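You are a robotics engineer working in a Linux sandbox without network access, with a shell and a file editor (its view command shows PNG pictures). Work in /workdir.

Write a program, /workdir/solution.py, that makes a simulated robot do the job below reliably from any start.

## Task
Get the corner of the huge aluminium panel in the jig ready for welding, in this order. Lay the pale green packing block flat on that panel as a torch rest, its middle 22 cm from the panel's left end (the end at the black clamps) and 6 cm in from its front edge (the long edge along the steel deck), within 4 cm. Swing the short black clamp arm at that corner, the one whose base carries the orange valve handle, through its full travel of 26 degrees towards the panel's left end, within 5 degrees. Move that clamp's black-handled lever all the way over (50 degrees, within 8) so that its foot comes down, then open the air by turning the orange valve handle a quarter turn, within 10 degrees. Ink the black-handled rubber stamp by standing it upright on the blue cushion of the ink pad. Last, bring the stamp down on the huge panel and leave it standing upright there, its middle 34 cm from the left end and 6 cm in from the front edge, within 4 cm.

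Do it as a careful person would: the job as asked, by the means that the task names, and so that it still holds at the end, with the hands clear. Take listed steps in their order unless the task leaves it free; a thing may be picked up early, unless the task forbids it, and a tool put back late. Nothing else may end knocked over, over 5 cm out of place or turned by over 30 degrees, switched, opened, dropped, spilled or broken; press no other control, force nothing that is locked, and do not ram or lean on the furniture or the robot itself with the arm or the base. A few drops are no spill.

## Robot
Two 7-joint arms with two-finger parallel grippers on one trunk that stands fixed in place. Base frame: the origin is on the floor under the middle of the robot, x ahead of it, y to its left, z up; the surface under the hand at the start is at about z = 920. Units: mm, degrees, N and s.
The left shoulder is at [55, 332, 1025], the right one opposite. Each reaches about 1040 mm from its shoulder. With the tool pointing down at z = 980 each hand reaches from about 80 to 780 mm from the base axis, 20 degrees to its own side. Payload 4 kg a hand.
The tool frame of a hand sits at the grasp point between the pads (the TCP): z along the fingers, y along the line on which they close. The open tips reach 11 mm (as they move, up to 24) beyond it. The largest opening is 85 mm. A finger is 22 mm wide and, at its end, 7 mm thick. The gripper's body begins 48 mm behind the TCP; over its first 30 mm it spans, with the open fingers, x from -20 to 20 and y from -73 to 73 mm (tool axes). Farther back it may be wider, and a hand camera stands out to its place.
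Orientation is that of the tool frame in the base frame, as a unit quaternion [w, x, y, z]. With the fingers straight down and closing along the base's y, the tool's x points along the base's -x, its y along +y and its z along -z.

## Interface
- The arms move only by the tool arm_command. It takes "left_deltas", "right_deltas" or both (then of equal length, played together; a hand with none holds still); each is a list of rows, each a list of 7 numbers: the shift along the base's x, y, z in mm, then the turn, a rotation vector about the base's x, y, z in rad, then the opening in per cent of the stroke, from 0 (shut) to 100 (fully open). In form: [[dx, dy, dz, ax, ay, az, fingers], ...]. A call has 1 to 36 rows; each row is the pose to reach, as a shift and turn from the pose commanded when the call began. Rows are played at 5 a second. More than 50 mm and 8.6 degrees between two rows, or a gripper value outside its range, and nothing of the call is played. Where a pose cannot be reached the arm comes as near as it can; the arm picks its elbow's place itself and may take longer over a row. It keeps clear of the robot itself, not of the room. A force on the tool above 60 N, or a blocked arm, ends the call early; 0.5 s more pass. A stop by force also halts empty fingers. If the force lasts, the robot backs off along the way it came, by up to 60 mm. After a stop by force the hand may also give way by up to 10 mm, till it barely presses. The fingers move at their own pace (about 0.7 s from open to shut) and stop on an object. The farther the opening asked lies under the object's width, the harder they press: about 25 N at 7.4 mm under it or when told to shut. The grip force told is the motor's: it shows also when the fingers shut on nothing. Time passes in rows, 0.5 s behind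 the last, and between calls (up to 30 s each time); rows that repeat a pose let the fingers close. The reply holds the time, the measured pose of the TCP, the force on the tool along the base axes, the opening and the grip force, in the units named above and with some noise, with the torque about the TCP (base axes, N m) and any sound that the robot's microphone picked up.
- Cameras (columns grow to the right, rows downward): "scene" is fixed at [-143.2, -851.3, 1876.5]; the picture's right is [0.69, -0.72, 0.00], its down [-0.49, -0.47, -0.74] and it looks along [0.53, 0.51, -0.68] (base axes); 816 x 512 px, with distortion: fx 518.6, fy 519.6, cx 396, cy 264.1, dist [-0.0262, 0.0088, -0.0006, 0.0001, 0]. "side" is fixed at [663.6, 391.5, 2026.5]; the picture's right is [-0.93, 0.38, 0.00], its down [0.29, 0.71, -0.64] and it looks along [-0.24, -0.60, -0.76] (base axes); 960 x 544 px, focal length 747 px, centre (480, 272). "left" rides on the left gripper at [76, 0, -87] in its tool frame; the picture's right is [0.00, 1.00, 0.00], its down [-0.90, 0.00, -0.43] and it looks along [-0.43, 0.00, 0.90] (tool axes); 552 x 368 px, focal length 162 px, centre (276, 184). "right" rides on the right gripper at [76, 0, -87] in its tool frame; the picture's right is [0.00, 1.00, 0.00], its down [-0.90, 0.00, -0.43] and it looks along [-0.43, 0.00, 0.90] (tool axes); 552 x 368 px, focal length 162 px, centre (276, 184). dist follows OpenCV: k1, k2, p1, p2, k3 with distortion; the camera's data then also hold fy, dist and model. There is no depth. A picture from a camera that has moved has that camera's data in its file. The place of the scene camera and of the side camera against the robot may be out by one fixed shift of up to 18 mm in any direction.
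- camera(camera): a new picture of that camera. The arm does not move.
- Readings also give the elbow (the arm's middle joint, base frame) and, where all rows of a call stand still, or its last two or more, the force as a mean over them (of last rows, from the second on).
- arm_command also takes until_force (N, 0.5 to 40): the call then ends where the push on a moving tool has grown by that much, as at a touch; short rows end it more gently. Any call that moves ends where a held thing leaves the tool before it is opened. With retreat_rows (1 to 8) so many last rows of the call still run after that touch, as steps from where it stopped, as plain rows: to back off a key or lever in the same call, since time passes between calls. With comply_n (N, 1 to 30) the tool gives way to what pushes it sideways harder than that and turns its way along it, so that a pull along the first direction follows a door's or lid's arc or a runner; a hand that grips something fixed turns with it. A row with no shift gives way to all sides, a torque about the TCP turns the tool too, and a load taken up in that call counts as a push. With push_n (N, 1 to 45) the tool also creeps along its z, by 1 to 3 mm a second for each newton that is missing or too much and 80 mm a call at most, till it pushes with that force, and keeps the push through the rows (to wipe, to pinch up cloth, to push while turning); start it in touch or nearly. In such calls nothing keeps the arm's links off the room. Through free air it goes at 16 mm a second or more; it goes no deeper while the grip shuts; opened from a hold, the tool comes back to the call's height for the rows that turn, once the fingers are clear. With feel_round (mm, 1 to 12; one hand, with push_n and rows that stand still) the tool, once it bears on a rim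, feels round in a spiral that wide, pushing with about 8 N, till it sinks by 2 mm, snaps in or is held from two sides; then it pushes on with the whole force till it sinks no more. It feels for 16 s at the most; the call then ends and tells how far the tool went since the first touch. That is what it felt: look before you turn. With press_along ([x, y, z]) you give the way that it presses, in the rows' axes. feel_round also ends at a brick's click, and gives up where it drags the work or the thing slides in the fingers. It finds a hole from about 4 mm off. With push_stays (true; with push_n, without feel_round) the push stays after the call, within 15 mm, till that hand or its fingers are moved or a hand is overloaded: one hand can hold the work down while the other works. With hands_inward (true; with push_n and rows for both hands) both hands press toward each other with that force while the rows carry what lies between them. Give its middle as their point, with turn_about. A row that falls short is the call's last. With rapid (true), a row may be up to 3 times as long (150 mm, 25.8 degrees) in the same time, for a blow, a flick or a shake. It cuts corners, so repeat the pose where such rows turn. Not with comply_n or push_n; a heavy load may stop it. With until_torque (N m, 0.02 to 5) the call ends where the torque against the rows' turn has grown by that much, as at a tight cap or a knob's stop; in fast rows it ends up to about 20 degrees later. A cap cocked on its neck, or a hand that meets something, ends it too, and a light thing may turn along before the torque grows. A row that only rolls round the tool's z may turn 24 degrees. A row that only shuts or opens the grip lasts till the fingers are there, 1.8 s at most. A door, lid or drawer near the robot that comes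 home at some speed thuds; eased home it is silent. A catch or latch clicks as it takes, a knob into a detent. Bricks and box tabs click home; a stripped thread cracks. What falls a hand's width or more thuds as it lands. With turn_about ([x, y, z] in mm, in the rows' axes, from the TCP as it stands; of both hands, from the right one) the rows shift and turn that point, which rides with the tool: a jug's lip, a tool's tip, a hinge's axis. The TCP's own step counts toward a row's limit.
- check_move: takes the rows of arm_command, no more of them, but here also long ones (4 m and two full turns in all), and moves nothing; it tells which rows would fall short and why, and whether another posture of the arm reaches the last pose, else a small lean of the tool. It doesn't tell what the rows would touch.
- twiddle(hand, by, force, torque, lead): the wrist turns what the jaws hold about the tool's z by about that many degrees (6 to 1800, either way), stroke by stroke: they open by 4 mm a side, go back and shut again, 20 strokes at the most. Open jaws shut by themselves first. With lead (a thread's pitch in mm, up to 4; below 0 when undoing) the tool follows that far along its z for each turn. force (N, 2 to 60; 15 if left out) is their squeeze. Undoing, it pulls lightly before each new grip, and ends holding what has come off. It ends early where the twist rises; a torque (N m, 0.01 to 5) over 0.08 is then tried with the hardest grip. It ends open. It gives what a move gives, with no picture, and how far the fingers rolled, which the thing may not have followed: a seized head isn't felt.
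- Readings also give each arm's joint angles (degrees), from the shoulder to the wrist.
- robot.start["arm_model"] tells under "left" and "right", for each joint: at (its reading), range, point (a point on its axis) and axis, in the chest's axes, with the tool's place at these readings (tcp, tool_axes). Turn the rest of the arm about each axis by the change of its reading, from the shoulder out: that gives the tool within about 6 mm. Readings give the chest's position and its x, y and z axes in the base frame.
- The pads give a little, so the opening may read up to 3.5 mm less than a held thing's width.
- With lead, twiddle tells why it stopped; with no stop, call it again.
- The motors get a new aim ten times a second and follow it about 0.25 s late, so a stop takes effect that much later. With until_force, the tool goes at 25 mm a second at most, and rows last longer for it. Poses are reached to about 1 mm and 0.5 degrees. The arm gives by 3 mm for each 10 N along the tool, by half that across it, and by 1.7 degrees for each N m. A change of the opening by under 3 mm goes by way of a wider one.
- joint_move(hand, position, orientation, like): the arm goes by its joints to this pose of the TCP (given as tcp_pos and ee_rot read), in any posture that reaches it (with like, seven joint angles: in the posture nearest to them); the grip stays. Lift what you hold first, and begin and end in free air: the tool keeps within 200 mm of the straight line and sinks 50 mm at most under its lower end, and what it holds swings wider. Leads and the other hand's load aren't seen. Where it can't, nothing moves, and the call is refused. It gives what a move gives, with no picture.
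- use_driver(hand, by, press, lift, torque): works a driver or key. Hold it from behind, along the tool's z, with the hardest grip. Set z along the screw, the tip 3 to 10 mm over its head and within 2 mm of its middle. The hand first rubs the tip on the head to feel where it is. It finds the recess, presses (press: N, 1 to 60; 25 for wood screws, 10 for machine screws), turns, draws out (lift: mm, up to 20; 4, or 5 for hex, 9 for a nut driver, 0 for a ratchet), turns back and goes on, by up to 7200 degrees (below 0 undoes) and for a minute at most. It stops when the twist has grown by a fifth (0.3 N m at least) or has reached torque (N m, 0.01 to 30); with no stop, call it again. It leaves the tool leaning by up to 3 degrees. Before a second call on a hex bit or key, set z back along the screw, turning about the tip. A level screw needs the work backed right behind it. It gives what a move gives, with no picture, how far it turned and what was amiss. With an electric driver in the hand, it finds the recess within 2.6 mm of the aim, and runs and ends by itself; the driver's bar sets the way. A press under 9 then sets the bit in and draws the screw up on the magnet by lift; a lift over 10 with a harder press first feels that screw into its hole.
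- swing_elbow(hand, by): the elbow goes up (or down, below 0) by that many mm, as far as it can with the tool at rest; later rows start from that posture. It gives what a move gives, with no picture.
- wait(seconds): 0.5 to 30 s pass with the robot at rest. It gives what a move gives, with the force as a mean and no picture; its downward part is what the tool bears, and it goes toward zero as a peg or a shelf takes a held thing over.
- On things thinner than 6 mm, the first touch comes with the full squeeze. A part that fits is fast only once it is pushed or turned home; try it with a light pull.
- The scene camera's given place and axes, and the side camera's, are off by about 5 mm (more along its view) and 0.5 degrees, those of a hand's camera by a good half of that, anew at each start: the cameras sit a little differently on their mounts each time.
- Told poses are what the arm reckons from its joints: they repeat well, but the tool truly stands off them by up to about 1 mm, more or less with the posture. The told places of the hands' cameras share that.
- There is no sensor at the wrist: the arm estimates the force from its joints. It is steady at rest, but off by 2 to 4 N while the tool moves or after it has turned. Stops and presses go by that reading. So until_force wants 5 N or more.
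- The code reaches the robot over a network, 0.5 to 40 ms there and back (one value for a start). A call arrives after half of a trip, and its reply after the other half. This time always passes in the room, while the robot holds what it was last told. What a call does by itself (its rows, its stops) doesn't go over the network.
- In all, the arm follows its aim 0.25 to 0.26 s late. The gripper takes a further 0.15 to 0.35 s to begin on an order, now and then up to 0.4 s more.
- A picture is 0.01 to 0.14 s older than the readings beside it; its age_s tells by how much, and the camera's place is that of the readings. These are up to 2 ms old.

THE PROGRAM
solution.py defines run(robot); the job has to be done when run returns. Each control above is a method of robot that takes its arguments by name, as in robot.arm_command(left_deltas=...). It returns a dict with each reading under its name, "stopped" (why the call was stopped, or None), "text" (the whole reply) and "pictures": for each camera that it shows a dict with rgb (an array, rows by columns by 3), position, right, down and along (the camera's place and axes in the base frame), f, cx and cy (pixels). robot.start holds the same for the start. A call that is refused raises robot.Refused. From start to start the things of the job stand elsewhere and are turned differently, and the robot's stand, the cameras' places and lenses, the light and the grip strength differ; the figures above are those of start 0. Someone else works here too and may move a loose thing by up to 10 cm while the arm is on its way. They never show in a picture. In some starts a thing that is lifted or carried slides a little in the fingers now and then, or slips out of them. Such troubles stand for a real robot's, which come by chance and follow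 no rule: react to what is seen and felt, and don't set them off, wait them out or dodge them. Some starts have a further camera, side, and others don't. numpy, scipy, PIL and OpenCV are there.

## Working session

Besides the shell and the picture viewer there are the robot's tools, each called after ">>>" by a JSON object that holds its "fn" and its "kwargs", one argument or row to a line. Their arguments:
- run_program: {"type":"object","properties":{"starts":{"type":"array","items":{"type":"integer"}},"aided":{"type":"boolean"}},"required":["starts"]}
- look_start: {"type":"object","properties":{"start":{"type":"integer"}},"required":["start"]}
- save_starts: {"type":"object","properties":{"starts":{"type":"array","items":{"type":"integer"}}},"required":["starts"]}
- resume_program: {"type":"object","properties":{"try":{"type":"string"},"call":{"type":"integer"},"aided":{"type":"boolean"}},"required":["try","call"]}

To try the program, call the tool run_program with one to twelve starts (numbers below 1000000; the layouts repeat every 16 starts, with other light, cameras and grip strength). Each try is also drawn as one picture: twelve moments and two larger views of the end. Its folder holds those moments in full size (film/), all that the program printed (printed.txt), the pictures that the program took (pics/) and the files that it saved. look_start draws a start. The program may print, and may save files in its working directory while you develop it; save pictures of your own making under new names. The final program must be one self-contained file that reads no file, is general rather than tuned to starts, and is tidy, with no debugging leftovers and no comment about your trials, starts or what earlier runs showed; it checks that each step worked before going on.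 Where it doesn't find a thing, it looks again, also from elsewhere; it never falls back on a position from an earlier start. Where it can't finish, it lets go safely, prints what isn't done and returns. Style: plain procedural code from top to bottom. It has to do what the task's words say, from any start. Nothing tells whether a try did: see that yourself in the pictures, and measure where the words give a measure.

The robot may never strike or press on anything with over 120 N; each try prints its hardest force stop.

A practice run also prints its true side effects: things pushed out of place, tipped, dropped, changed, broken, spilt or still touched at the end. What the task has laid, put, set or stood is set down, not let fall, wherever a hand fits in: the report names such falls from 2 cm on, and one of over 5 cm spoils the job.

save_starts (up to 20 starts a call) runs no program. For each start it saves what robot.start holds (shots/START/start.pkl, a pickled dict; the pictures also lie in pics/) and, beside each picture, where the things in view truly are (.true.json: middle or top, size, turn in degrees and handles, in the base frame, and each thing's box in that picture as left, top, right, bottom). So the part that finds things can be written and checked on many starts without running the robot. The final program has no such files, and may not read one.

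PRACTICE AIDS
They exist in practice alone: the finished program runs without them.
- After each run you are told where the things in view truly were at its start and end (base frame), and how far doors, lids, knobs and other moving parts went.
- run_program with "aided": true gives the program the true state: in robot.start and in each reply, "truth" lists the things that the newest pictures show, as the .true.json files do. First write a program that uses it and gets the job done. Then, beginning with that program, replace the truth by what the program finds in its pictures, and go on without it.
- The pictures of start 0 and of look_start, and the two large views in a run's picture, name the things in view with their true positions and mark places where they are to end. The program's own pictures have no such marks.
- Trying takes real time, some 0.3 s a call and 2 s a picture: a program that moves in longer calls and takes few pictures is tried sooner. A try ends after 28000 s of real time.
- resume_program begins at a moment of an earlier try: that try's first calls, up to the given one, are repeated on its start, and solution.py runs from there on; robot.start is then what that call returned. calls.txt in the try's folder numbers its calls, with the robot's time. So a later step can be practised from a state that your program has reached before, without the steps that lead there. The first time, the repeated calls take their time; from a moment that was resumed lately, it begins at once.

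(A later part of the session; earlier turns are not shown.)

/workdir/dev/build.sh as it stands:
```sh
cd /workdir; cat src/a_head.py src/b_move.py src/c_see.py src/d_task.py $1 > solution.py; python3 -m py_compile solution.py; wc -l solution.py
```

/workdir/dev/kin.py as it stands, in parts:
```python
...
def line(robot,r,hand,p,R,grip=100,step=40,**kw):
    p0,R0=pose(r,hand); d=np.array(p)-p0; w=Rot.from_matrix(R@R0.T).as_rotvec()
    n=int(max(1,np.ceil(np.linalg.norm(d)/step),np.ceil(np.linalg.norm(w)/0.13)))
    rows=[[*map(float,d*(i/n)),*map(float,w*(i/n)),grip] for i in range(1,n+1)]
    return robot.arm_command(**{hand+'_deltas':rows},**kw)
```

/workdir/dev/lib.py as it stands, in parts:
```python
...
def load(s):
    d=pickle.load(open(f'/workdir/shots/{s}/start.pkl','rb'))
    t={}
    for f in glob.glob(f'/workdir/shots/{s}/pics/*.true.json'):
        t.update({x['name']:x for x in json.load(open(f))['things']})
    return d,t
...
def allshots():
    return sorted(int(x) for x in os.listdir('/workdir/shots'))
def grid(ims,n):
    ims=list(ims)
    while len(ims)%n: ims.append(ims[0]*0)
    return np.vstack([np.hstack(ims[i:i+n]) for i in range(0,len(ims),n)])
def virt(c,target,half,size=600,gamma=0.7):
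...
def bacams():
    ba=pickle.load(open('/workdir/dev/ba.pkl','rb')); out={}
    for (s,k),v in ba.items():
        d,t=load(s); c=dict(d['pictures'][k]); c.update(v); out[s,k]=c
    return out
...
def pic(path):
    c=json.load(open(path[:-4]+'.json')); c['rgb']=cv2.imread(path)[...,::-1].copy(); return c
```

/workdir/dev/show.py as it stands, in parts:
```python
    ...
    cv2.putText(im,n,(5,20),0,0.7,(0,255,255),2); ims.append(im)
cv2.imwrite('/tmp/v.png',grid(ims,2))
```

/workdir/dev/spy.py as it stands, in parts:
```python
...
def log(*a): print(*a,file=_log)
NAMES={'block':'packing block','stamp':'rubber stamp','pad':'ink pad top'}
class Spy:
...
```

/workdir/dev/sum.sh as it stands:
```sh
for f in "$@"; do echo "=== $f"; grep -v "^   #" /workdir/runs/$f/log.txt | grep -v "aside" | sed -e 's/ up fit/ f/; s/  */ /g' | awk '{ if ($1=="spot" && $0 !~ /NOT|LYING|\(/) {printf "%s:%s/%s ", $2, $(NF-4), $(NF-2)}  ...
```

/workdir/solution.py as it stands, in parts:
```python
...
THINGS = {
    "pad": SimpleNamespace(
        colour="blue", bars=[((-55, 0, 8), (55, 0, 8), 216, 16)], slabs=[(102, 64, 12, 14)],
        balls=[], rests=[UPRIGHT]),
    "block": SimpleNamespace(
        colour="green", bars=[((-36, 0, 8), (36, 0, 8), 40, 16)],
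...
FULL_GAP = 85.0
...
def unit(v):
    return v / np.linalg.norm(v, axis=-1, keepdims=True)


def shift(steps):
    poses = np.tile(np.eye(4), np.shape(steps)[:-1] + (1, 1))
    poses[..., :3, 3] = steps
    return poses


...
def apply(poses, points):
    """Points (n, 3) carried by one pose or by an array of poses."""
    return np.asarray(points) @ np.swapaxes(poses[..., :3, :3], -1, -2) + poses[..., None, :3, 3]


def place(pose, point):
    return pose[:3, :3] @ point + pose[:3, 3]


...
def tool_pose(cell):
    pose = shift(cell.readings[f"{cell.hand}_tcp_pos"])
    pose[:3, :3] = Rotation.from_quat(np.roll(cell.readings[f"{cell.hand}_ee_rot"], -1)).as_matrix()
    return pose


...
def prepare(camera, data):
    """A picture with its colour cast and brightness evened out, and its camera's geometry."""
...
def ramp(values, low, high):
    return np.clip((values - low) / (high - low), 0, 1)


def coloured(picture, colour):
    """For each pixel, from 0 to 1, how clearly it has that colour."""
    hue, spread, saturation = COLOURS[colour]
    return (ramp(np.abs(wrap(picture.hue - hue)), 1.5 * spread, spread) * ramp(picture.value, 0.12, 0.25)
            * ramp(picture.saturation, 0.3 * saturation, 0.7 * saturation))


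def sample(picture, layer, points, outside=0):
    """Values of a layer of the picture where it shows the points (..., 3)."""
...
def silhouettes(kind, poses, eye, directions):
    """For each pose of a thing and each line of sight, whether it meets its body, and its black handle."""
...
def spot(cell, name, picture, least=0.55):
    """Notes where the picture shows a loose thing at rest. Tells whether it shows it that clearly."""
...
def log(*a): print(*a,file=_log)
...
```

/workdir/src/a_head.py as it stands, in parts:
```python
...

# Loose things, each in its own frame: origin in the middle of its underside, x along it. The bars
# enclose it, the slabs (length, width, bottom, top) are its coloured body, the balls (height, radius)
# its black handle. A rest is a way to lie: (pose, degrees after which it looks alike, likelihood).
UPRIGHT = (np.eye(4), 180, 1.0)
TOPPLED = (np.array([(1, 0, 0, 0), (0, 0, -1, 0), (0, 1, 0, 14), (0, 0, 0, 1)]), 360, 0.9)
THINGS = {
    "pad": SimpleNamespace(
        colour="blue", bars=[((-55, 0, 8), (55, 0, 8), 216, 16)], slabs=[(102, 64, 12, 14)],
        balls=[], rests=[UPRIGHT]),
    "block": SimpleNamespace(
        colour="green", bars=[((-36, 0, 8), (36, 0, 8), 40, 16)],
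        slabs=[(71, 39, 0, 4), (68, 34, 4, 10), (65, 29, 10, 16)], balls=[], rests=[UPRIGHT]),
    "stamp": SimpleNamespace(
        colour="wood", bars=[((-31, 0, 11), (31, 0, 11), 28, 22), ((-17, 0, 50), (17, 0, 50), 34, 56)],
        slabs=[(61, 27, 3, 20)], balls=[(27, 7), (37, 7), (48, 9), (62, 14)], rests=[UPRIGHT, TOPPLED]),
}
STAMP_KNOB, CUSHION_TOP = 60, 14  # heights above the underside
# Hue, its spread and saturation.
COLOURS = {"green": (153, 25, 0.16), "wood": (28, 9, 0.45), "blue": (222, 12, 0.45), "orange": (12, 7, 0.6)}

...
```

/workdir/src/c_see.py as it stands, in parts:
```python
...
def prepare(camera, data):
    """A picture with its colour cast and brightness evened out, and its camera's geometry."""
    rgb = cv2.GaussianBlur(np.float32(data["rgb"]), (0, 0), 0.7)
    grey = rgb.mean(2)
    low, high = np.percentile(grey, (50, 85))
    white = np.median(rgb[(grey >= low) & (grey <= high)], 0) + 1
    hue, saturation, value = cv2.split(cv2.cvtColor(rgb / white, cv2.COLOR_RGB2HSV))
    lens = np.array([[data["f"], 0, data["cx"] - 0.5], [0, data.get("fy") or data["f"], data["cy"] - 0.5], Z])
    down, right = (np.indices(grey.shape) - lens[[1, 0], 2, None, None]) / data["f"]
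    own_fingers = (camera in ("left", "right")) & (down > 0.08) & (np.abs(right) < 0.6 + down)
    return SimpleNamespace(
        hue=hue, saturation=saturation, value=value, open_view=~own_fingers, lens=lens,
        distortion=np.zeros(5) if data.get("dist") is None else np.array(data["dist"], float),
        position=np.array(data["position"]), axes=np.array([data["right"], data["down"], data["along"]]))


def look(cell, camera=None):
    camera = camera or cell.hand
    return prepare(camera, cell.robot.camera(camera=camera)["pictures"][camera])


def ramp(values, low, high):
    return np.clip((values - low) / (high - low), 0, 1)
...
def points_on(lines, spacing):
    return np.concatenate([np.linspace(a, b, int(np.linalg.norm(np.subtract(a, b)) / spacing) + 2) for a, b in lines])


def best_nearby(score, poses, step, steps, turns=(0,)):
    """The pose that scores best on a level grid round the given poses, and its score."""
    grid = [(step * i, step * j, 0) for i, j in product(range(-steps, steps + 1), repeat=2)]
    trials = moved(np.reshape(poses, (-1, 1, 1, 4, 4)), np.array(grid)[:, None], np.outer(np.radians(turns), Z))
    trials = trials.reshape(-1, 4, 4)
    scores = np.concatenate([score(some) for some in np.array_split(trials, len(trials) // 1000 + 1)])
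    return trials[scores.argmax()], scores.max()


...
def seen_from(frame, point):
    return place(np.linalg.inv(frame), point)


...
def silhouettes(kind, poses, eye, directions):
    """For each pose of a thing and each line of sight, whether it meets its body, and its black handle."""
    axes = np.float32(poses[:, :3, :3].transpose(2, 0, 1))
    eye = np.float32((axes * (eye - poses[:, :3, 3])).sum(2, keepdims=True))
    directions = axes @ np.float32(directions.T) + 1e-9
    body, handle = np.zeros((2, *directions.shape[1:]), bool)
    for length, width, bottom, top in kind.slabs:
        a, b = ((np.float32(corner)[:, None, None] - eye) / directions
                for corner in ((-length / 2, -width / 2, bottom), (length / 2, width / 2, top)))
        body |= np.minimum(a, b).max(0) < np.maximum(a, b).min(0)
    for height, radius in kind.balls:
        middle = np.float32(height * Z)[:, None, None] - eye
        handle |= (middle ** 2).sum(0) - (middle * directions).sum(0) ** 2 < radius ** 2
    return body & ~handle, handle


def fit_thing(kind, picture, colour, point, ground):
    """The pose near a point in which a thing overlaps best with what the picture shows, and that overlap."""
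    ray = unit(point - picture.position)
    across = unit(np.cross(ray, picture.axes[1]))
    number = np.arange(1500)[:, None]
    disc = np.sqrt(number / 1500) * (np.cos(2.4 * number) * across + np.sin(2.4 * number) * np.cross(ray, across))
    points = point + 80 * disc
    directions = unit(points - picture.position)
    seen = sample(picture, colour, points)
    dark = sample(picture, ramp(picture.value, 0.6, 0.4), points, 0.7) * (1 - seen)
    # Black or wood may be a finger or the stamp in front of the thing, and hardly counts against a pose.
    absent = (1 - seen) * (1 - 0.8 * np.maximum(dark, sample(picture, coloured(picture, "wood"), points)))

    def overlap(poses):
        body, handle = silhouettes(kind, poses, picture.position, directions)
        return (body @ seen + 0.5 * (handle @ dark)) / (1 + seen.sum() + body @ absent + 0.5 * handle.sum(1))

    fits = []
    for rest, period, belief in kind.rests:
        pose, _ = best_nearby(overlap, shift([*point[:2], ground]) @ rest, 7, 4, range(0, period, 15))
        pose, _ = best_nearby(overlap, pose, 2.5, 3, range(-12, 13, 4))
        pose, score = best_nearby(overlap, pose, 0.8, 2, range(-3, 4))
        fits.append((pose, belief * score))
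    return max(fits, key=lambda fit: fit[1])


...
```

```bash
cd /workdir; sh dev/sum.sh 010_start2 010_start10; grep -n -A200 "^work valve" runs/010_start10/log.txt | grep "#.*arm_c" | sed 's/ q \[[^]]*\]//' | cut -c1-130
```

```text
=== 010_start2
jig [ 355. -210.] 0.25 score 1.7 err [ 16. -10.]
plan (168, 1) lean 15 (1, 0, 6, 15)
hover -> True
jig [ 340. -208.5] 0.45 score 39.3 err [ 1. -8.5]
spot block [ 217. -577. 920.] 34 f 0.92 err 8 dyaw 0 ([210.0, -573.0, 928.0], -146.0, 0)
rests_at block -> False
plan (1872, 15) lean 30 (0, 31, 31, 38)
block:0.90/3 block:0.90/1 block:0.87/3 block:0.70/0 block:0.87/3 rests_at block -> True
put block -> True
plan (312, 11) lean 90 (0, 0, 0, 9)
stroke -> 27.42713567839196
still_there arm -> True
work arm -> True
plan (408, 11) lean 75 (1, 7, 7, 21)
stroke -> 50.69849246231156
still_there lever -> True
work lever -> True
plan (42, 11) lean 22 (4, 20, 29, 62)
see_valve True 2.0 jig [ 339. -202.] [339.0, -200.0]
stroke -> 89.1859296482412
still_there valve -> True
see_valve True 90.0 jig [ 339. -200.5] [339.0, -200.0]
work valve -> True
spot pad [ 346. -697. 920.] 53 f 0.79 err 15 dyaw 0 ([344.0, -712.0, 934.0], -127.0, None)
spot stamp [ 394. -583. 920.] 139 f 0.67 err 13 dyaw -12 ([396.0, -596.0, 957.0], -29.0, 0)
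rests_at stamp pad -> False
plan (2016, 15) lean 0 (3, 9, 9, 43)
stamp:0.75/4 pad:0.90/6 stamp:0.75/5 rests_at stamp pad -> False
plan (2016, 15) lean 0 (0, 8, 8, 11)
stamp:0.74/4 stamp:0.68/5 stamp:0.64/4 spot stamp [ 393. -607. 934.] 155 LYING fit 0.61 err 12 dyaw 4 ([396.0, -596.0, 957.0], -29.0, 0)
pad:0.92/5 stamp:0.73/4 rests_at stamp pad -> False
plan (2016, 15) lean 0 (0, 9, 9, 12)
stamp:0.76/4 stamp:0.74/5 stamp:0.68/4 stamp:0.64/5 pad:0.71/2 pad:0.79/2 stamp:0.75/3 rests_at stamp pad -> True
put stamp pad -> True
stamp:0.75/3 rests_at stamp -> False
plan (12096, 15) lean 0 (0, 1, 1, 2)
stamp:0.76/3 stamp:0.72/5 stamp:0.70/5 stamp:0.64/5 stamp:0.76/3 rests_at stamp -> True
put stamp -> True
plan (168, 1) lean 15 (1, 0, 6, 12)
hover -> True
block:0.87/3 rests_at block -> True
put block -> True
stamp:0.74/3 rests_at stamp -> True
put stamp -> True
plan (168, 1) lean 15 (0, 0, 6, 8)
hover -> True
=== 010_start10
jig [ 340. -140.] -0.10 score 1.9 err [ 1. 10.]
plan (168, 1) lean 0 (4, 0, 0, 45)
hover -> True
jig [ 343. -157.] -0.45 score 42.0 err [ 4. -7.]
block:0.91/3 rests_at block -> False
plan (1872, 15) lean 30 (1, 34, 38, 46)
block:0.90/4 block:0.92/3 block:0.86/4 block:0.73/4 block:0.90/3 rests_at block -> True
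put block -> True
plan (312, 11) lean 90 (0, 0, 0, 8)
stroke -> 27.90954773869347
still_there arm -> True
work arm -> True
plan (408, 11) lean 75 (1, 7, 7, 20)
stroke -> 50.41206030150754
still_there lever -> True
work lever -> True
plan (42, 11) lean 10 (5, 20, 26, 56)
see_valve True 1.0 jig [ 342. -148.3] [339.0, -150.0]
stroke -> 95.33668341708542
still_there valve -> True
see_valve True 90.0 jig [ 342. -148.2] [339.0, -150.0]
work valve -> True
spot pad NOT SEEN ([175.0, -696.0, 934.0], -91.0, None)
spot pad NOT SEEN ([175.0, -696.0, 934.0], -91.0, None)
spot pad [ 183. -687. 920.] 87 f 0.90 err 12 dyaw -2 ([175.0, -696.0, 934.0], -91.0, None)
plan (168, 1) lean 0 (2, 0, 0, 27)
hover -> True
pad:0.93/3 spot stamp NOT SEEN ([385.0, -583.0, 957.0], -86.0, 0)
spot stamp [ 390. -566. 920.] 95 f 0.74 err 18 dyaw 1 ([385.0, -583.0, 957.0], -86.0, 0)
plan (168, 1) lean 0 (0, 0, 0, 6)
hover -> True
stamp:0.74/3 rests_at stamp pad -> False
plan (2016, 15) lean 0 (0, 0, 1, 8)
stamp:0.77/5 stamp:0.76/5 stamp:0.74/5 stamp:0.74/3 pad:0.75/2 pad:0.79/3 stamp:0.78/4 rests_at stamp pad -> True
put stamp pad -> True
stamp:0.78/4 rests_at stamp -> False
plan (12096, 15) lean 0 (0, 1, 1, 2)
stamp:0.77/3 stamp:0.76/5 stamp:0.75/4 stamp:0.73/4 stamp:0.76/4 rests_at stamp -> True
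put stamp -> True
plan (168, 1) lean 15 (1, 0, 6, 12)
hover -> True
block:0.89/4 rests_at block -> True
put block -> True
stamp:0.75/3 rests_at stamp -> True
put stamp -> True
plan (168, 1) lean 15 (1, 0, 6, 6)
hover -> True
126-   # 87 arm_c 13 t 209.1 p [190.7, -313.7, 1182.8] F [0.1, -1.4, -2.3] gap 42.1 cpu 1.1
127-   # 88 arm_c 12 t 212.0 p [171.8, -451.0, 1179.2] F [-1.4, -0.6, -2.3] gap 42.1 
128-   # 89 arm_c 11 t 214.7 p [139.9, -578.6, 1183.2] F [0.3, -1.3, -2.3] gap 42.1 
129-   # 90 arm_c 11 t 217.5 p [106.9, -686.3, 1199.1] F [-3.5, -1.4, -2.8] gap 42.1 
138-   # 94 arm_c 12 t 223.0 p [314.6, -565.3, 1199.4] F [-0.6, -0.2, -1.8] gap 42.1 cpu 2.1
144-   # 96 arm_c 7 t 227.2 p [288.9, -611.9, 1115.1] F [0.2, -1.1, -2.3] gap 42.1 cpu 2.2
145-   # 97 arm_c 8 t 229.3 p [382.5, -584.2, 1056.2] F [-0.2, -0.3, -1.5] gap 42.1 
146-   # 98 arm_c 5 t 231.4 p [382.5, -584.2, 1056.2] F [-0.2, -0.4, -1.7] gap 60.1 
149-   # 100 arm_c 3 10 t 233.8 p [380.1, -584.3, 1028.4] F [-1.1, -2.9, 0.3] gap 60.1 
152-   # 102 arm_c 3 10 t 235.7 p [380.1, -584.1, 1007.3] F [2.2, -0.1, 0.2] gap 60.1 
155-   # 104 arm_c 3 10 t 237.8 p [380.5, -582.9, 986.2] F [-0.4, 0.6, 0.2] gap 60.1 
158-   # 106 arm_c 5 t 240.4 p [380.3, -583.0, 986.2] F [-0.5, 0.6, 0.2] gap 27.3 
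159-   # 107 arm_c 4 t 241.8 p [380.6, -583.9, 1014.6] F [-2.0, 0.0, -1.7] gap 27.3 
160-   # 108 arm_c 15 t 245.3 p [172.1, -697.8, 1014.6] F [0.2, 2.1, 0.3] gap 27.3 
163-   # 110 arm_c 2 t 246.5 p [174.6, -697.8, 1014.6] F [-0.2, 2.3, 0.4] gap 27.3 
164-   # 111 arm_c 11 6 t 248.8 p [174.5, -699.0, 1000.2] F [-1.3, 0.7, 0.8] gap 27.3  stopped in row 9 (right hand): the force on
165-   # 112 arm_c 5 t 250.7 p [174.2, -697.8, 1000.1] F [-1.4, 0.0, -0.1] gap 43.7 
166-   # 113 arm_c 7 t 252.7 p [174.2, -697.8, 1070.2] F [-2.1, 1.1, -1.2] gap 43.7 
177-   # 117 arm_c 2 t 257.3 p [173.2, -700.4, 1070.0] F [0.3, 1.5, -0.7] gap 43.7 cpu 2.5
178-   # 118 arm_c 5 t 259.2 p [173.3, -700.4, 1070.0] F [-0.2, 1.4, -0.7] gap 59.7 
181-   # 120 arm_c 3 10 t 261.4 p [175.9, -699.3, 1041.4] F [-1.0, -1.0, 0.9] gap 59.7 
184-   # 122 arm_c 3 10 t 263.3 p [175.1, -698.1, 1021.4] F [-0.8, -1.4, -0.2] gap 59.7 
187-   # 124 arm_c 3 10 t 265.2 p [174.9, -699.3, 999.9] F [0.8, -0.8, 1.3] gap 59.7 
190-   # 126 arm_c 5 t 267.9 p [175.1, -699.3, 1000.3] F [0.4, -0.5, 1.5] gap 27.3 
191-   # 127 arm_c 4 t 269.2 p [175.3, -699.1, 1024.3] F [-0.8, 1.2, -0.6] gap 27.3 
192-   # 128 arm_c 29 t 275.6 p [624.8, -490.2, 1022.8] F [1.0, 0.7, -1.0] gap 27.3 
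193-   # 129 arm_c 2 t 276.5 p [624.6, -491.0, 1023.3] F [2.1, 0.6, -1.1] gap 27.3 
194-   # 130 arm_c 11 6 t 278.9 p [623.8, -490.2, 1008.9] F [-2.2, 0.2, 1.5] gap 27.3  stopped in row 9 (right hand): the force on
195-   # 131 arm_c 5 t 281.0 p [624.0, -491.4, 1009.2] F [-2.0, 0.0, 1.1] gap 43.7 
196-   # 132 arm_c 7 t 283.0 p [623.6, -491.2, 1078.2] F [-1.4, -0.1, 1.0] gap 43.7 
202-   # 134 arm_c 8 t 286.6 p [555.9, -448.0, 1140.5] F [-1.5, 1.2, -0.2] gap 43.7 cpu 1.4
203-   # 135 arm_c 7 t 288.5 p [479.6, -429.0, 1193.6] F [-3.2, 0.7, -0.5] gap 43.7 
214-   # 138 arm_c 2 t 291.9 p [478.7, -429.3, 1192.7] F [-4.0, 0.9, -0.4] gap 43.7 cpu 1.6
```

```bash
cd /workdir && ls runs/010_start2/pics/*.png | xargs -n1 basename | tr '\n' ' '; cat > dev/ov.py <<'E'
import sys; sys.path[:0]=['/workdir','/workdir/dev']
from lib import *
import solution as S
from types import SimpleNamespace
def overlay(path,name,jig,things={}):
    c=pic(path); P=S.prepare(path.split('_')[-1][:-4],c)
    cell=SimpleNamespace(jig=jig,things=dict(things),fit=0)
    S.spot(cell,'pad',P,0.5)
    ok=S.spot(cell,name,P,0.2)
    if not ok: return np.zeros((360,720,3),np.uint8)
    T=cell.things[name]; v=virt(c,S.place(T,(0,0,30)),65,360,0.8)
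    u,w=np.meshgrid(np.arange(360)-179.5,np.arange(360)-179.5)
    d=S.unit(v['along']+u.reshape(-1,1)/v['f']*v['right']+w.reshape(-1,1)/v['f']*v['down'])
    b,h=S.silhouettes(S.THINGS[name],T[None],P.position,d)[:2]
    im=np.ascontiguousarray(v['rgb'][...,::-1])
    pts=P.position+100*d
    m=np.dstack([S.sample(P,S.ramp(P.value,.6,.4),pts).reshape(360,360),S.sample(P,S.coloured(P,S.THINGS[name].colour),pts).reshape(360,360),np.zeros((360,360))])
    m=np.ascontiguousarray((m*200).astype(np.uint8))
    for k,col in((b,(0,0,255)),(h,(255,0,255))):
        cs=cv2.findContours(k.reshape(360,360).astype(np.uint8),cv2.RETR_LIST,cv2.CHAIN_APPROX_NONE)[0]
        cv2.drawContours(im,cs,-1,col,1); cv2.drawContours(m,cs,-1,col,1)
    cv2.putText(im,'%s %.2f %s'%(path[-13:-10],cell.fit,T[:3,3].round()),(5,15),0,0.5,(0,255,255),1)
    return np.hstack([im,m])
if __name__=='__main__':
    d,name,x,y=sys.argv[1:5]
    fs=sorted(glob.glob(f'/workdir/runs/{d}/pics/*_right.png'))
    cv2.imwrite('/tmp/v.png',grid([overlay(fs[int(i)],name,S.shift([float(x),float(y),0])) for i in sys.argv[5:]],2))
E
sh dev/build.sh; python3 dev/ov.py 010_start2 stamp 339 -200 -19 -18 -15 -12 -8 -4
```

```text
000_left.png 000_right.png 000_scene.png 000_side.png 003_right.png 004_right.png 009_right.png 011_right.png 014_right.png 016_right.png 027_right.png 083_right.png 104_right.png 105_right.png 106_right.png 116_right.png 117_right.png 118_right.png 120_right.png 123_right.png 125_right.png 127_right.png 129_right.png 130_right.png 132_right.png 135_right.png 137_right.png 139_right.png 144_right.png 149_right.png 150_right.png 151_right.png 155_right.png 157_right.png 159_right.png 161_right.png 170_right.png 172_right.png 173_right.png 1018 solution.py
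```

View /tmp/v.png

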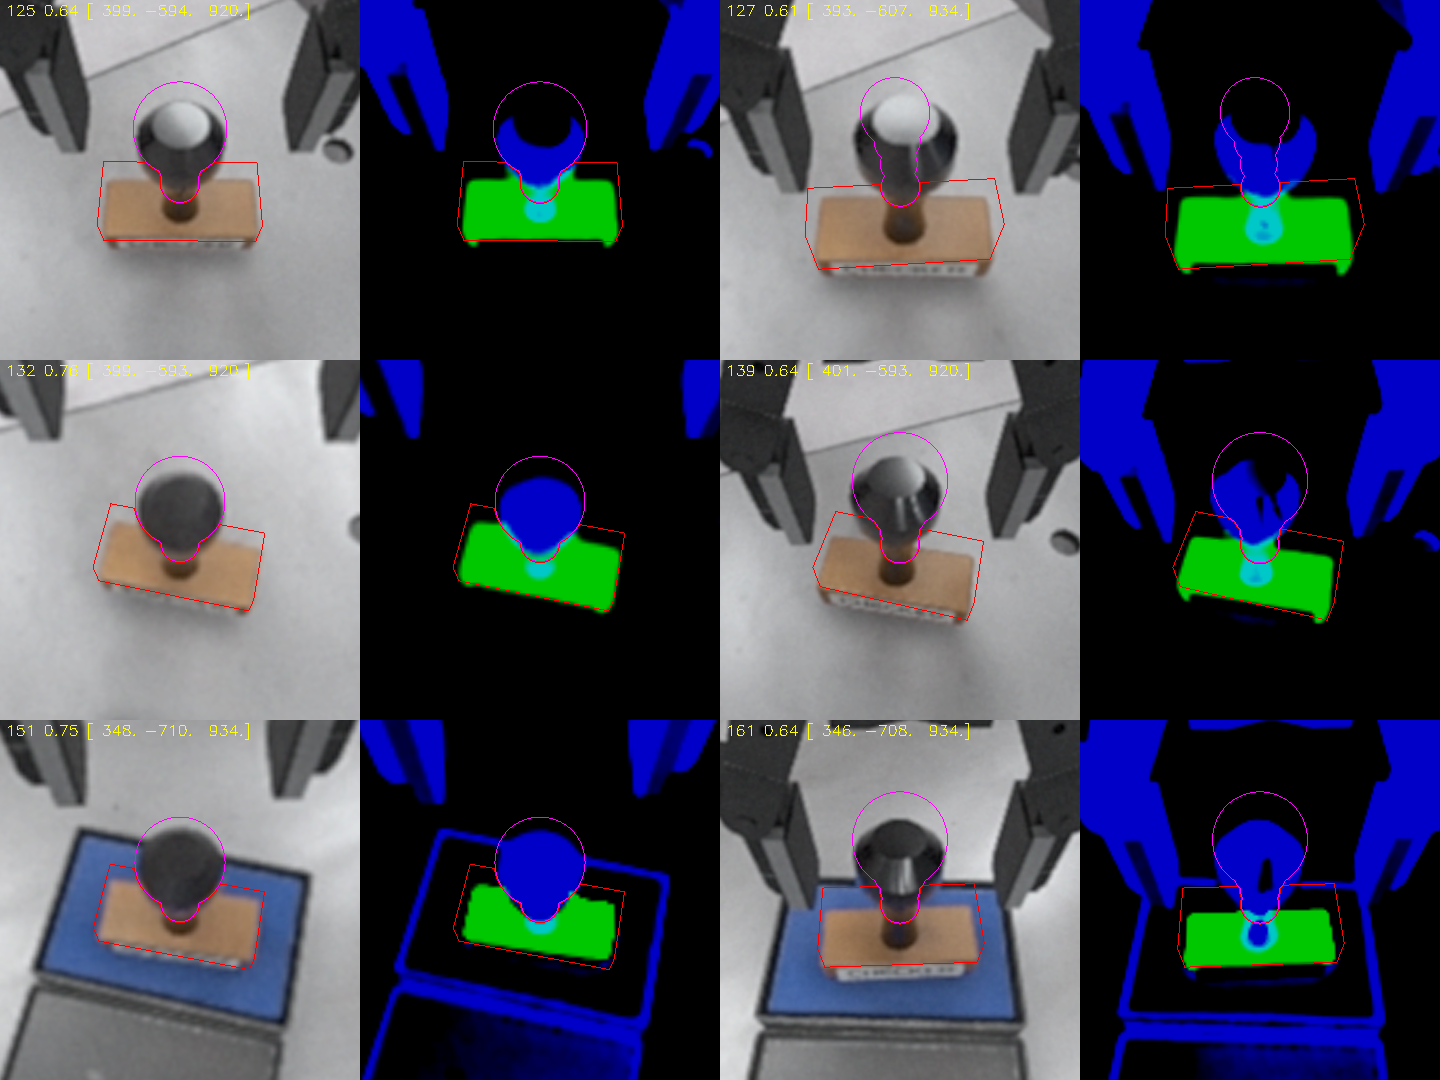

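```bash
cd /workdir && python3 - <<'E'
import sys; sys.path[:0]=['dev']
from lib import *
for s in (0,2,5,20): 
    d,t=load(s); print({k:v for k,v in t['rubber stamp'].items() if k!='box'})
p='src/c_see.py'; s=open(p).read()
i=s.index("    body, handle = np.zeros((2"); j=s.index("def fit_thing")
s=s[:i]+'''    entries = []
    for length, width, bottom, top in kind.slabs + kind.labels:
        a, b = ((np.float32(corner)[:, None, None] - eye) / directions
                for corner in ((-length / 2, -width / 2, bottom), (length / 2, width / 2, top)))
        near, far = np.minimum(a, b).max(0), np.maximum(a, b).min(0)
        entries.append(np.where(near < far, near, np.inf))
    body = np.min(entries[:len(kind.slabs)], 0) < np.min(entries[len(kind.slabs):], 0, initial=np.inf)
    handle = np.zeros_like(body)
    for height, radius in kind.balls:
        middle = np.float32(height * Z)[:, None, None] - eye
        handle |= (middle ** 2).sum(0) - (middle * directions).sum(0) ** 2 < radius ** 2
    return body & ~handle, handle


'''+s[j:]
open(p,'w').write(s)
p='src/a_head.py'; s=open(p).read()
i=s.index("# Loose things"); j=s.index("STAMP_KNOB")
s=s[:i]+'''# Loose things, each in its own frame: origin in the middle of its underside, x along it. The bars
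# enclose it. The slabs (length, width, bottom, top) are its coloured body, the labels are slabs
# that hide some of it, the balls (height, radius) are its black handle. A rest is a way to lie:
# (pose, degrees after which it looks alike, likelihood).
UPRIGHT = (np.eye(4), 180, 1.0)
TOPPLED = (np.array([(1, 0, 0, 0), (0, 0, -1, 0), (0, 1, 0, 12), (0, 0, 0, 1)]), 360, 0.9)
THINGS = {
    "pad": SimpleNamespace(
        colour="blue", rests=[UPRIGHT], bars=[((-55, 0, 8), (55, 0, 8), 216, 16)],
        slabs=[(102, 64, 12, 14)], labels=[], balls=[]),
    "block": SimpleNamespace(
        colour="green", rests=[UPRIGHT], bars=[((-36, 0, 8), (36, 0, 8), 40, 16)],
        slabs=[(71, 39, 0, 4), (68, 34, 4, 10), (65, 29, 10, 16)], labels=[], balls=[]),
    "stamp": SimpleNamespace(
        colour="wood", rests=[UPRIGHT, TOPPLED],
        bars=[((-31, 0, 11), (31, 0, 11), 28, 22), ((-17, 0, 50), (17, 0, 50), 34, 56)],
        slabs=[(60, 24, 3, 22)], labels=[(50, 25, 5, 19)], balls=[(25, 5), (34, 5), (46, 8), (60, 13)]),
}
'''+s[j:]
open(p,'w').write(s)
E
sh dev/build.sh; python3 dev/ov.py 010_start2 stamp 339 -200 -19 -18 -15 -12 -8 -4 -25 -1
```

```text
{'name': 'rubber stamp', 'centre': [470.0, -544.0, 957.0], 'size': [62.0, 28.0, 75.0], 'yaw': 176.0, 'tilt': 0, 'foot_top_z': [920.0, 995.0], 'handles': [[470.0, -544.0, 980.0]]}
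{'name': 'rubber stamp', 'centre': [396.0, -596.0, 957.0], 'size': [62.0, 28.0, 75.0], 'yaw': -29.0, 'tilt': 0, 'foot_top_z': [920.0, 995.0], 'handles': [[396.0, -596.0, 980.0]]}
{'name': 'rubber stamp', 'centre': [399.0, -566.0, 957.0], 'size': [62.0, 28.0, 75.0], 'yaw': -159.0, 'tilt': 0, 'foot_top_z': [920.0, 995.0], 'handles': [[399.0, -566.0, 980.0]]}
{'name': 'rubber stamp', 'centre': [372.0, -532.0, 957.0], 'size': [62.0, 28.0, 75.0], 'yaw': -176.0, 'tilt': 0, 'foot_top_z': [920.0, 995.0], 'handles': [[372.0, -532.0, 980.0]]}
1023 solution.py
```

View /tmp/v.png

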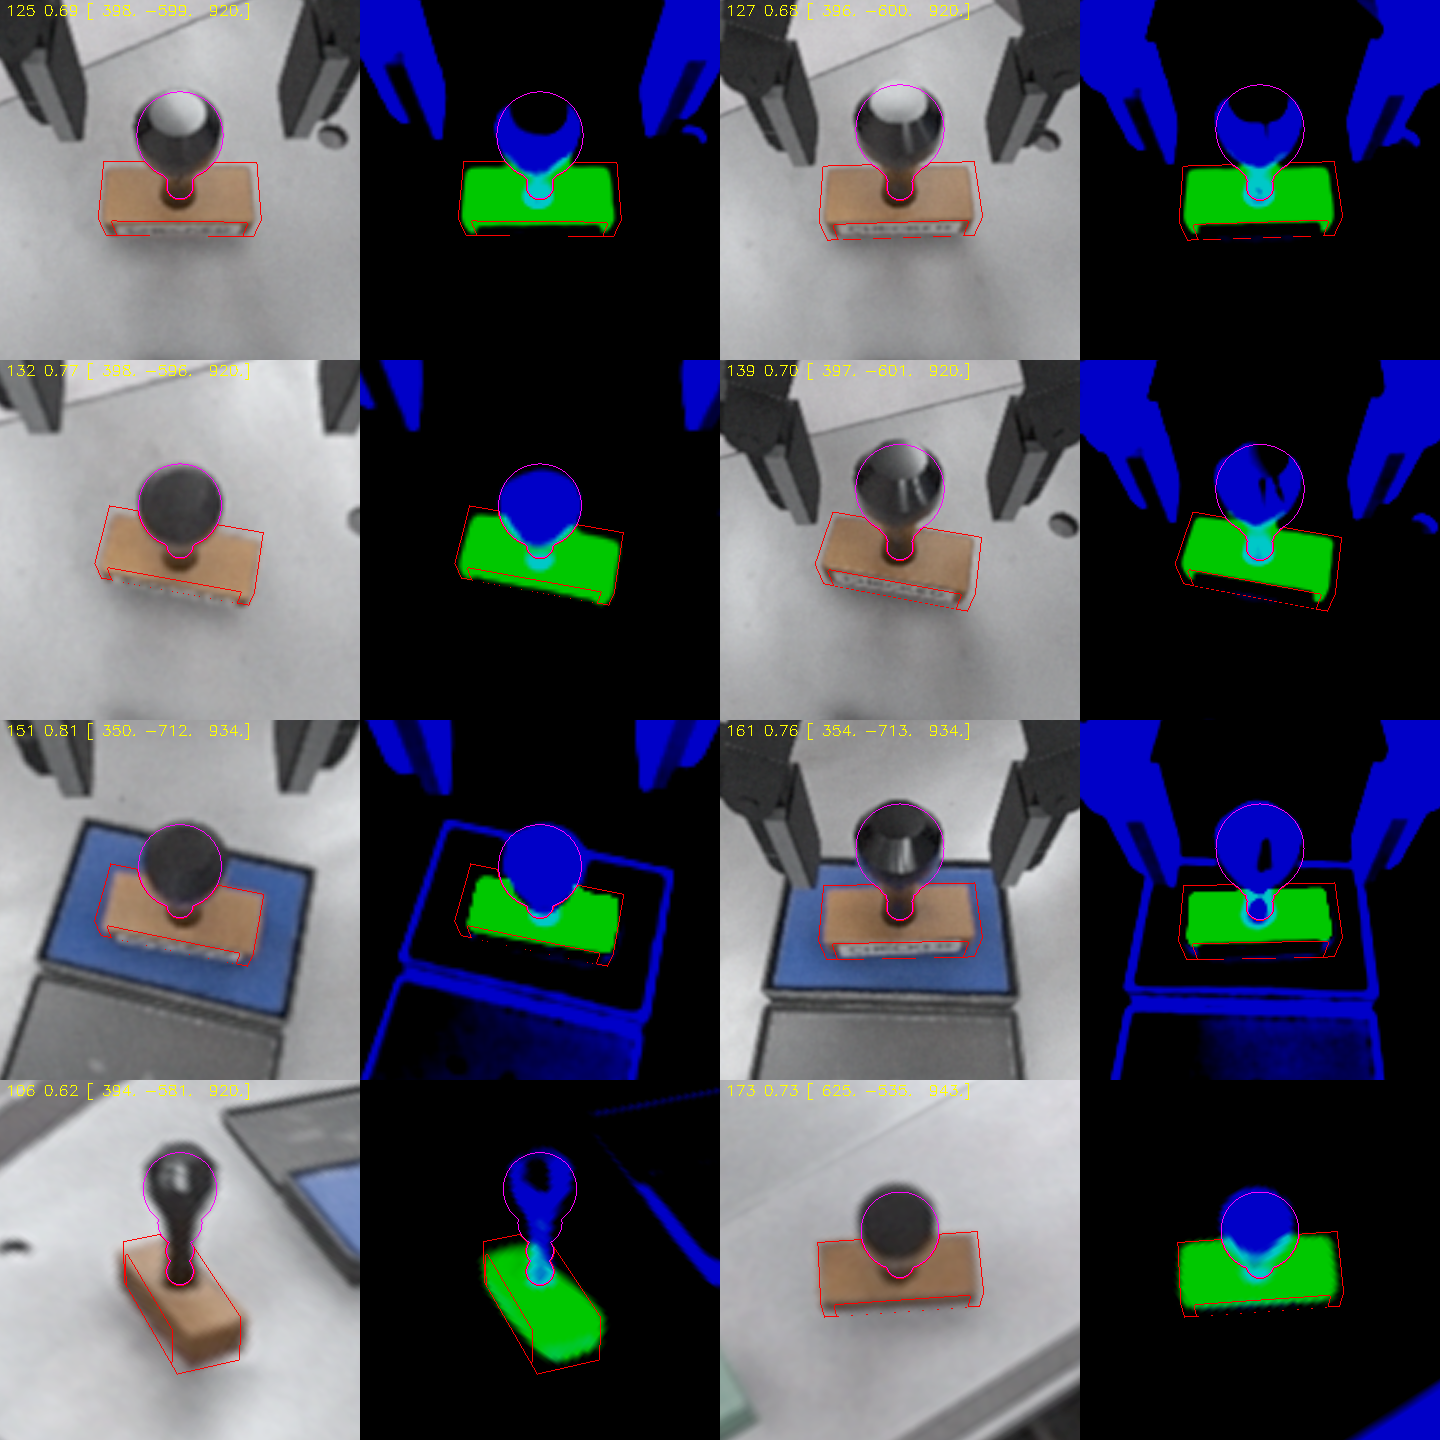

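```bash
cd /workdir && cat > /tmp/t.py <<'E'
import sys; sys.path[:0]=['/workdir','/workdir/dev']
from lib import *
ims=[]
for s in allshots()[:24]:
    d,t=load(s); c=d['pictures']['right']
    im=cv2.resize(c['rgb'][190:280,170:382,::-1],None,fx=2,fy=2,interpolation=cv2.INTER_CUBIC)
    for x in (276-56,276+56): cv2.line(im,((x-170)*2,0),((x-170)*2,60),(0,0,255),1)
    cv2.line(im,(0,36),(424,36),(0,0,255),1)
    cv2.putText(im,'%d f%.1f'%(s,c['f']),(160,20),0,0.5,(0,255,255),1); ims.append(im)
cv2.imwrite('/tmp/v.png',grid(ims,4))
E
python3 /tmp/t.py
```

```text
(no output)
```

View /tmp/v.png

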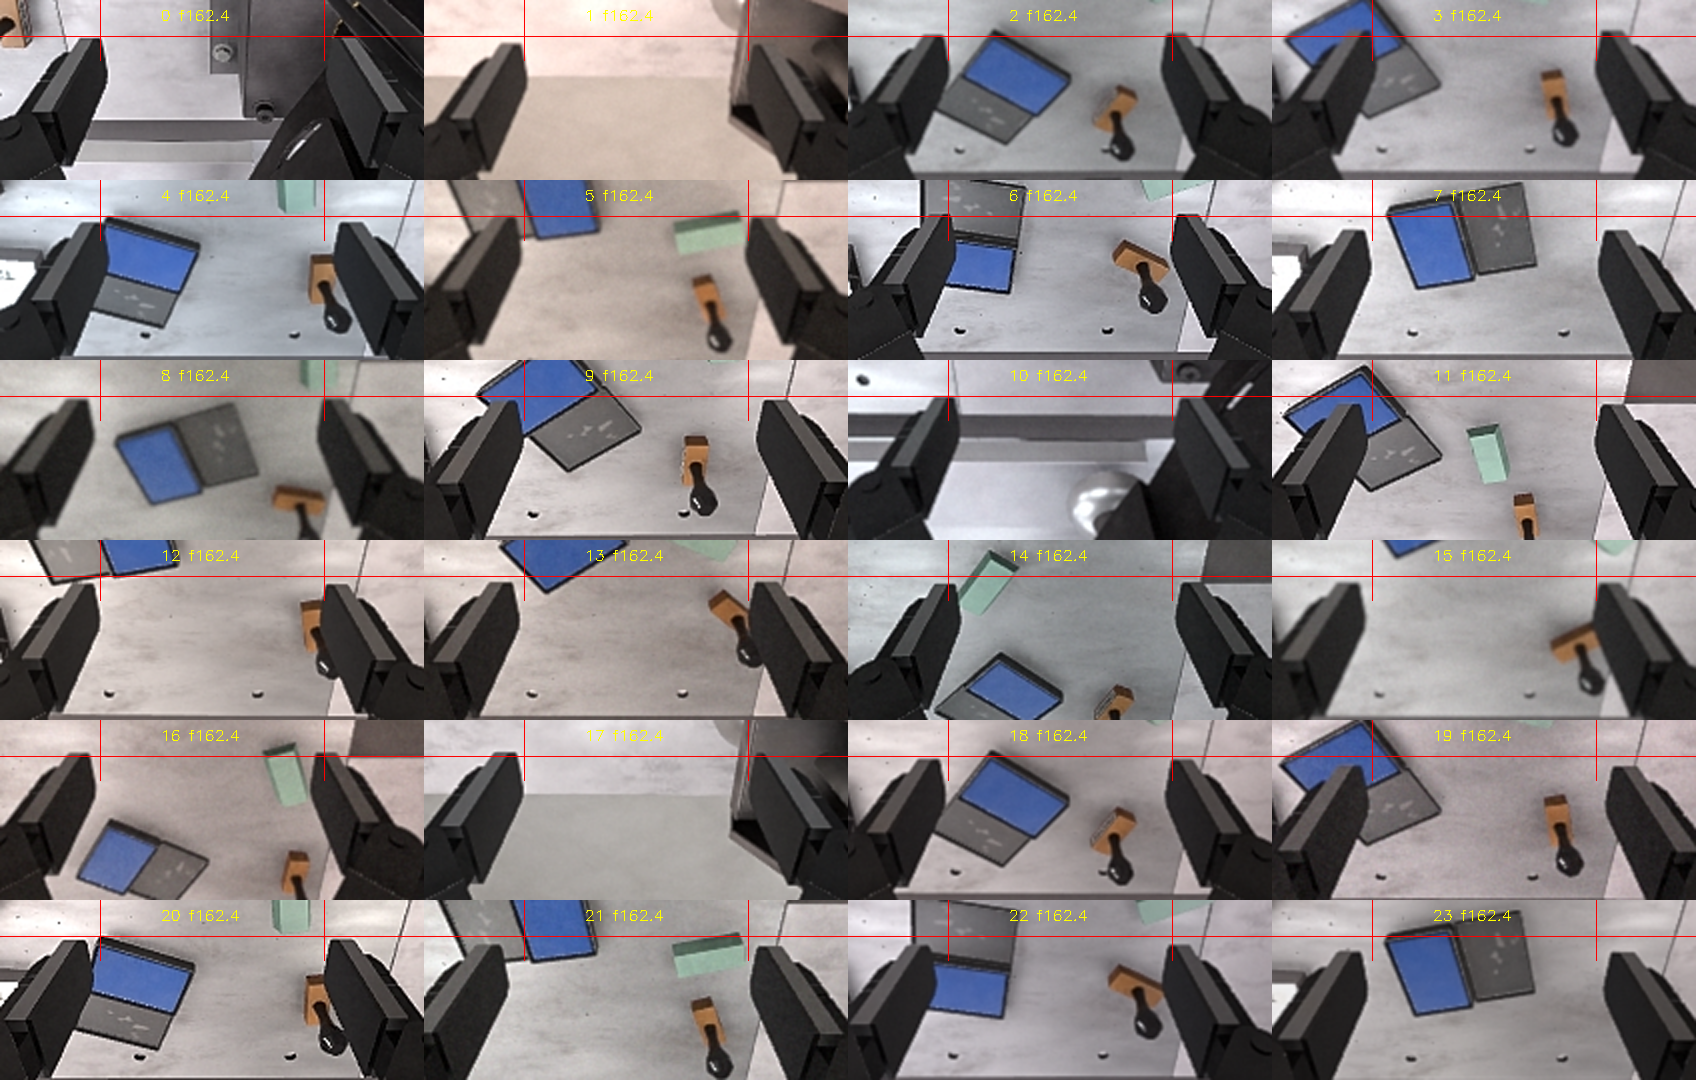

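```bash
cd /workdir && python3 - <<'E'
p='src/c_see.py'; s=open(p).read()
s=s.replace('''def look(cell, camera=None):
    camera = camera or cell.hand
    return prepare(camera, cell.robot.camera(camera=camera)["pictures"][camera])
''','''def look(cell, camera=None):
    camera = camera or cell.hand
    picture = prepare(camera, cell.robot.camera(camera=camera)["pictures"][camera])
    picture.position += cell.mount_errors.get(camera, np.zeros(3)) @ picture.axes
    return picture
''')
s=s.replace('position=np.array(data["position"])','position=np.array(data["position"], float)')
s=s.replace('''def best_nearby(''','''def mount_error(picture, tool):
    """How far a hand's camera sits off its stated place, in its own axes, from how it sees the open fingertips."""
    shade = np.log(picture.value + 0.1)

    def shade_on_outline(margin, errors):
        x, inner, outer, z = 11 + margin, FULL_GAP / 2 - margin, FULL_GAP / 2 + 7 + margin, 11 + margin
        corners = [(x, outer, -4), (x, outer, z), (x, inner, z), (-x, inner, z), (-x, inner, -22)]
        outline = points_on(zip(corners, corners[1:]), 2)
        points = apply(tool, np.vstack([outline, outline * (1, -1, 1)]))
        return sample(picture, shade, points - (errors @ picture.axes)[:, None]).mean(1)

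    error = np.zeros(3)
    for step in (1, 0.2):
        errors = error + step * np.array(list(product(range(-10, 11), repeat=3)))
        error = errors[np.argmax(shade_on_outline(1, errors) - shade_on_outline(-1, errors))]
    return error


def best_nearby(''')
open(p,'w').write(s)
E
sh dev/build.sh; cat > /tmp/t.py <<'E'
import sys; sys.path[:0]=['/workdir','/workdir/dev']
from lib import *
import solution as S
from types import SimpleNamespace
E=[]
for s in allshots():
    d,t=load(s); o=[]
    for h in('left','right'):
        P=S.prepare(h,d['pictures'][h]); e=S.mount_error(P,S.tool_pose(SimpleNamespace(readings=d,hand=h))); E.append(e); o.append(e.round(1))
    if s<12 or s==19: print(s,*o)
E=np.array(E); print(E.mean(0).round(2),np.median(E,0),E.std(0).round(2),E.min(0),E.max(0))
for r,n in(('010_start2',3),('009_start2',4),('008_start4',None),('010_start10',None)):
    f=sorted(glob.glob(f'runs/{r}/pics/*right.png'))[1]; c=pic(f); P=S.prepare('right',c)
    M=np.array([[0,1,0],[-0.9026,0,-0.4305],[-0.4305,0,0.9026]]); T=np.eye(4); T[:3,:3]=P.axes.T@M; T[:3,3]=P.position-T[:3,:3]@S.CAMERA_MOUNT
    print(r,S.mount_error(P,T))
d,t=load(2); T=S.tool_pose(SimpleNamespace(readings=d,hand='right')); P=S.prepare('right',d['pictures']['right']); print(S.seen_from(T,P.position),P.axes@T[:3,:3])
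E
python3 /tmp/t.py
```

```text
1043 solution.py
0 [-11.6   8.6  10.2] [ 0.2 -1.6 -7.2]
1 [-1.2 -5.  -6.2] [  2.4  -3.4 -10.6]
2 [-0.6  0.4 -1. ] [ 2.   0.4 -6.6]
3 [ 0.4 -3.8 10.2] [-0.6  3.  -0.6]
4 [-2.2 -1.2 -1.6] [-3.  -1.   2.6]
5 [0.4 1.8 2.4] [0.8 1.2 2.4]
6 [-0.4 -3.   2. ] [-1.2  1.6 -3.6]
7 [-0.8 -2.6  2.8] [-0.2 -3.2  3.6]
8 [-2.8 -1.   0.2] [2.4 0.2 2. ]
9 [ 0.2 -2.6  3.4] [-1.4  0.4  7.2]
10 [ 0.8 -2.6  4. ] [ -1.2  -2.  -10. ]
11 [-5.8  4.8 -5.6] [ 1.  -1.6  3.4]
19 [-1.8 -2.2  1.6] [-1.2 -0.6  8.6]
[-0.58 -0.92  1.06] [-0.2 -1.   1.7] [3.19 3.   6.04] [-12.  -10.6 -12. ] [ 6.2  8.6 12. ]
010_start2 [ 1.8  0.  -4.6]
009_start2 [ 1.8  0.4 -4.6]
008_start4 [-3.4 -2.   3.2]
010_start10 [-2.8 -0.2 -3.4]
[ 75.3  -0.2 -85. ] [[-3.000e-04  1.000e+00 -7.000e-04]
 [-9.025e-01 -6.000e-04 -4.307e-01]
 [-4.307e-01  5.000e-04  9.025e-01]]
```

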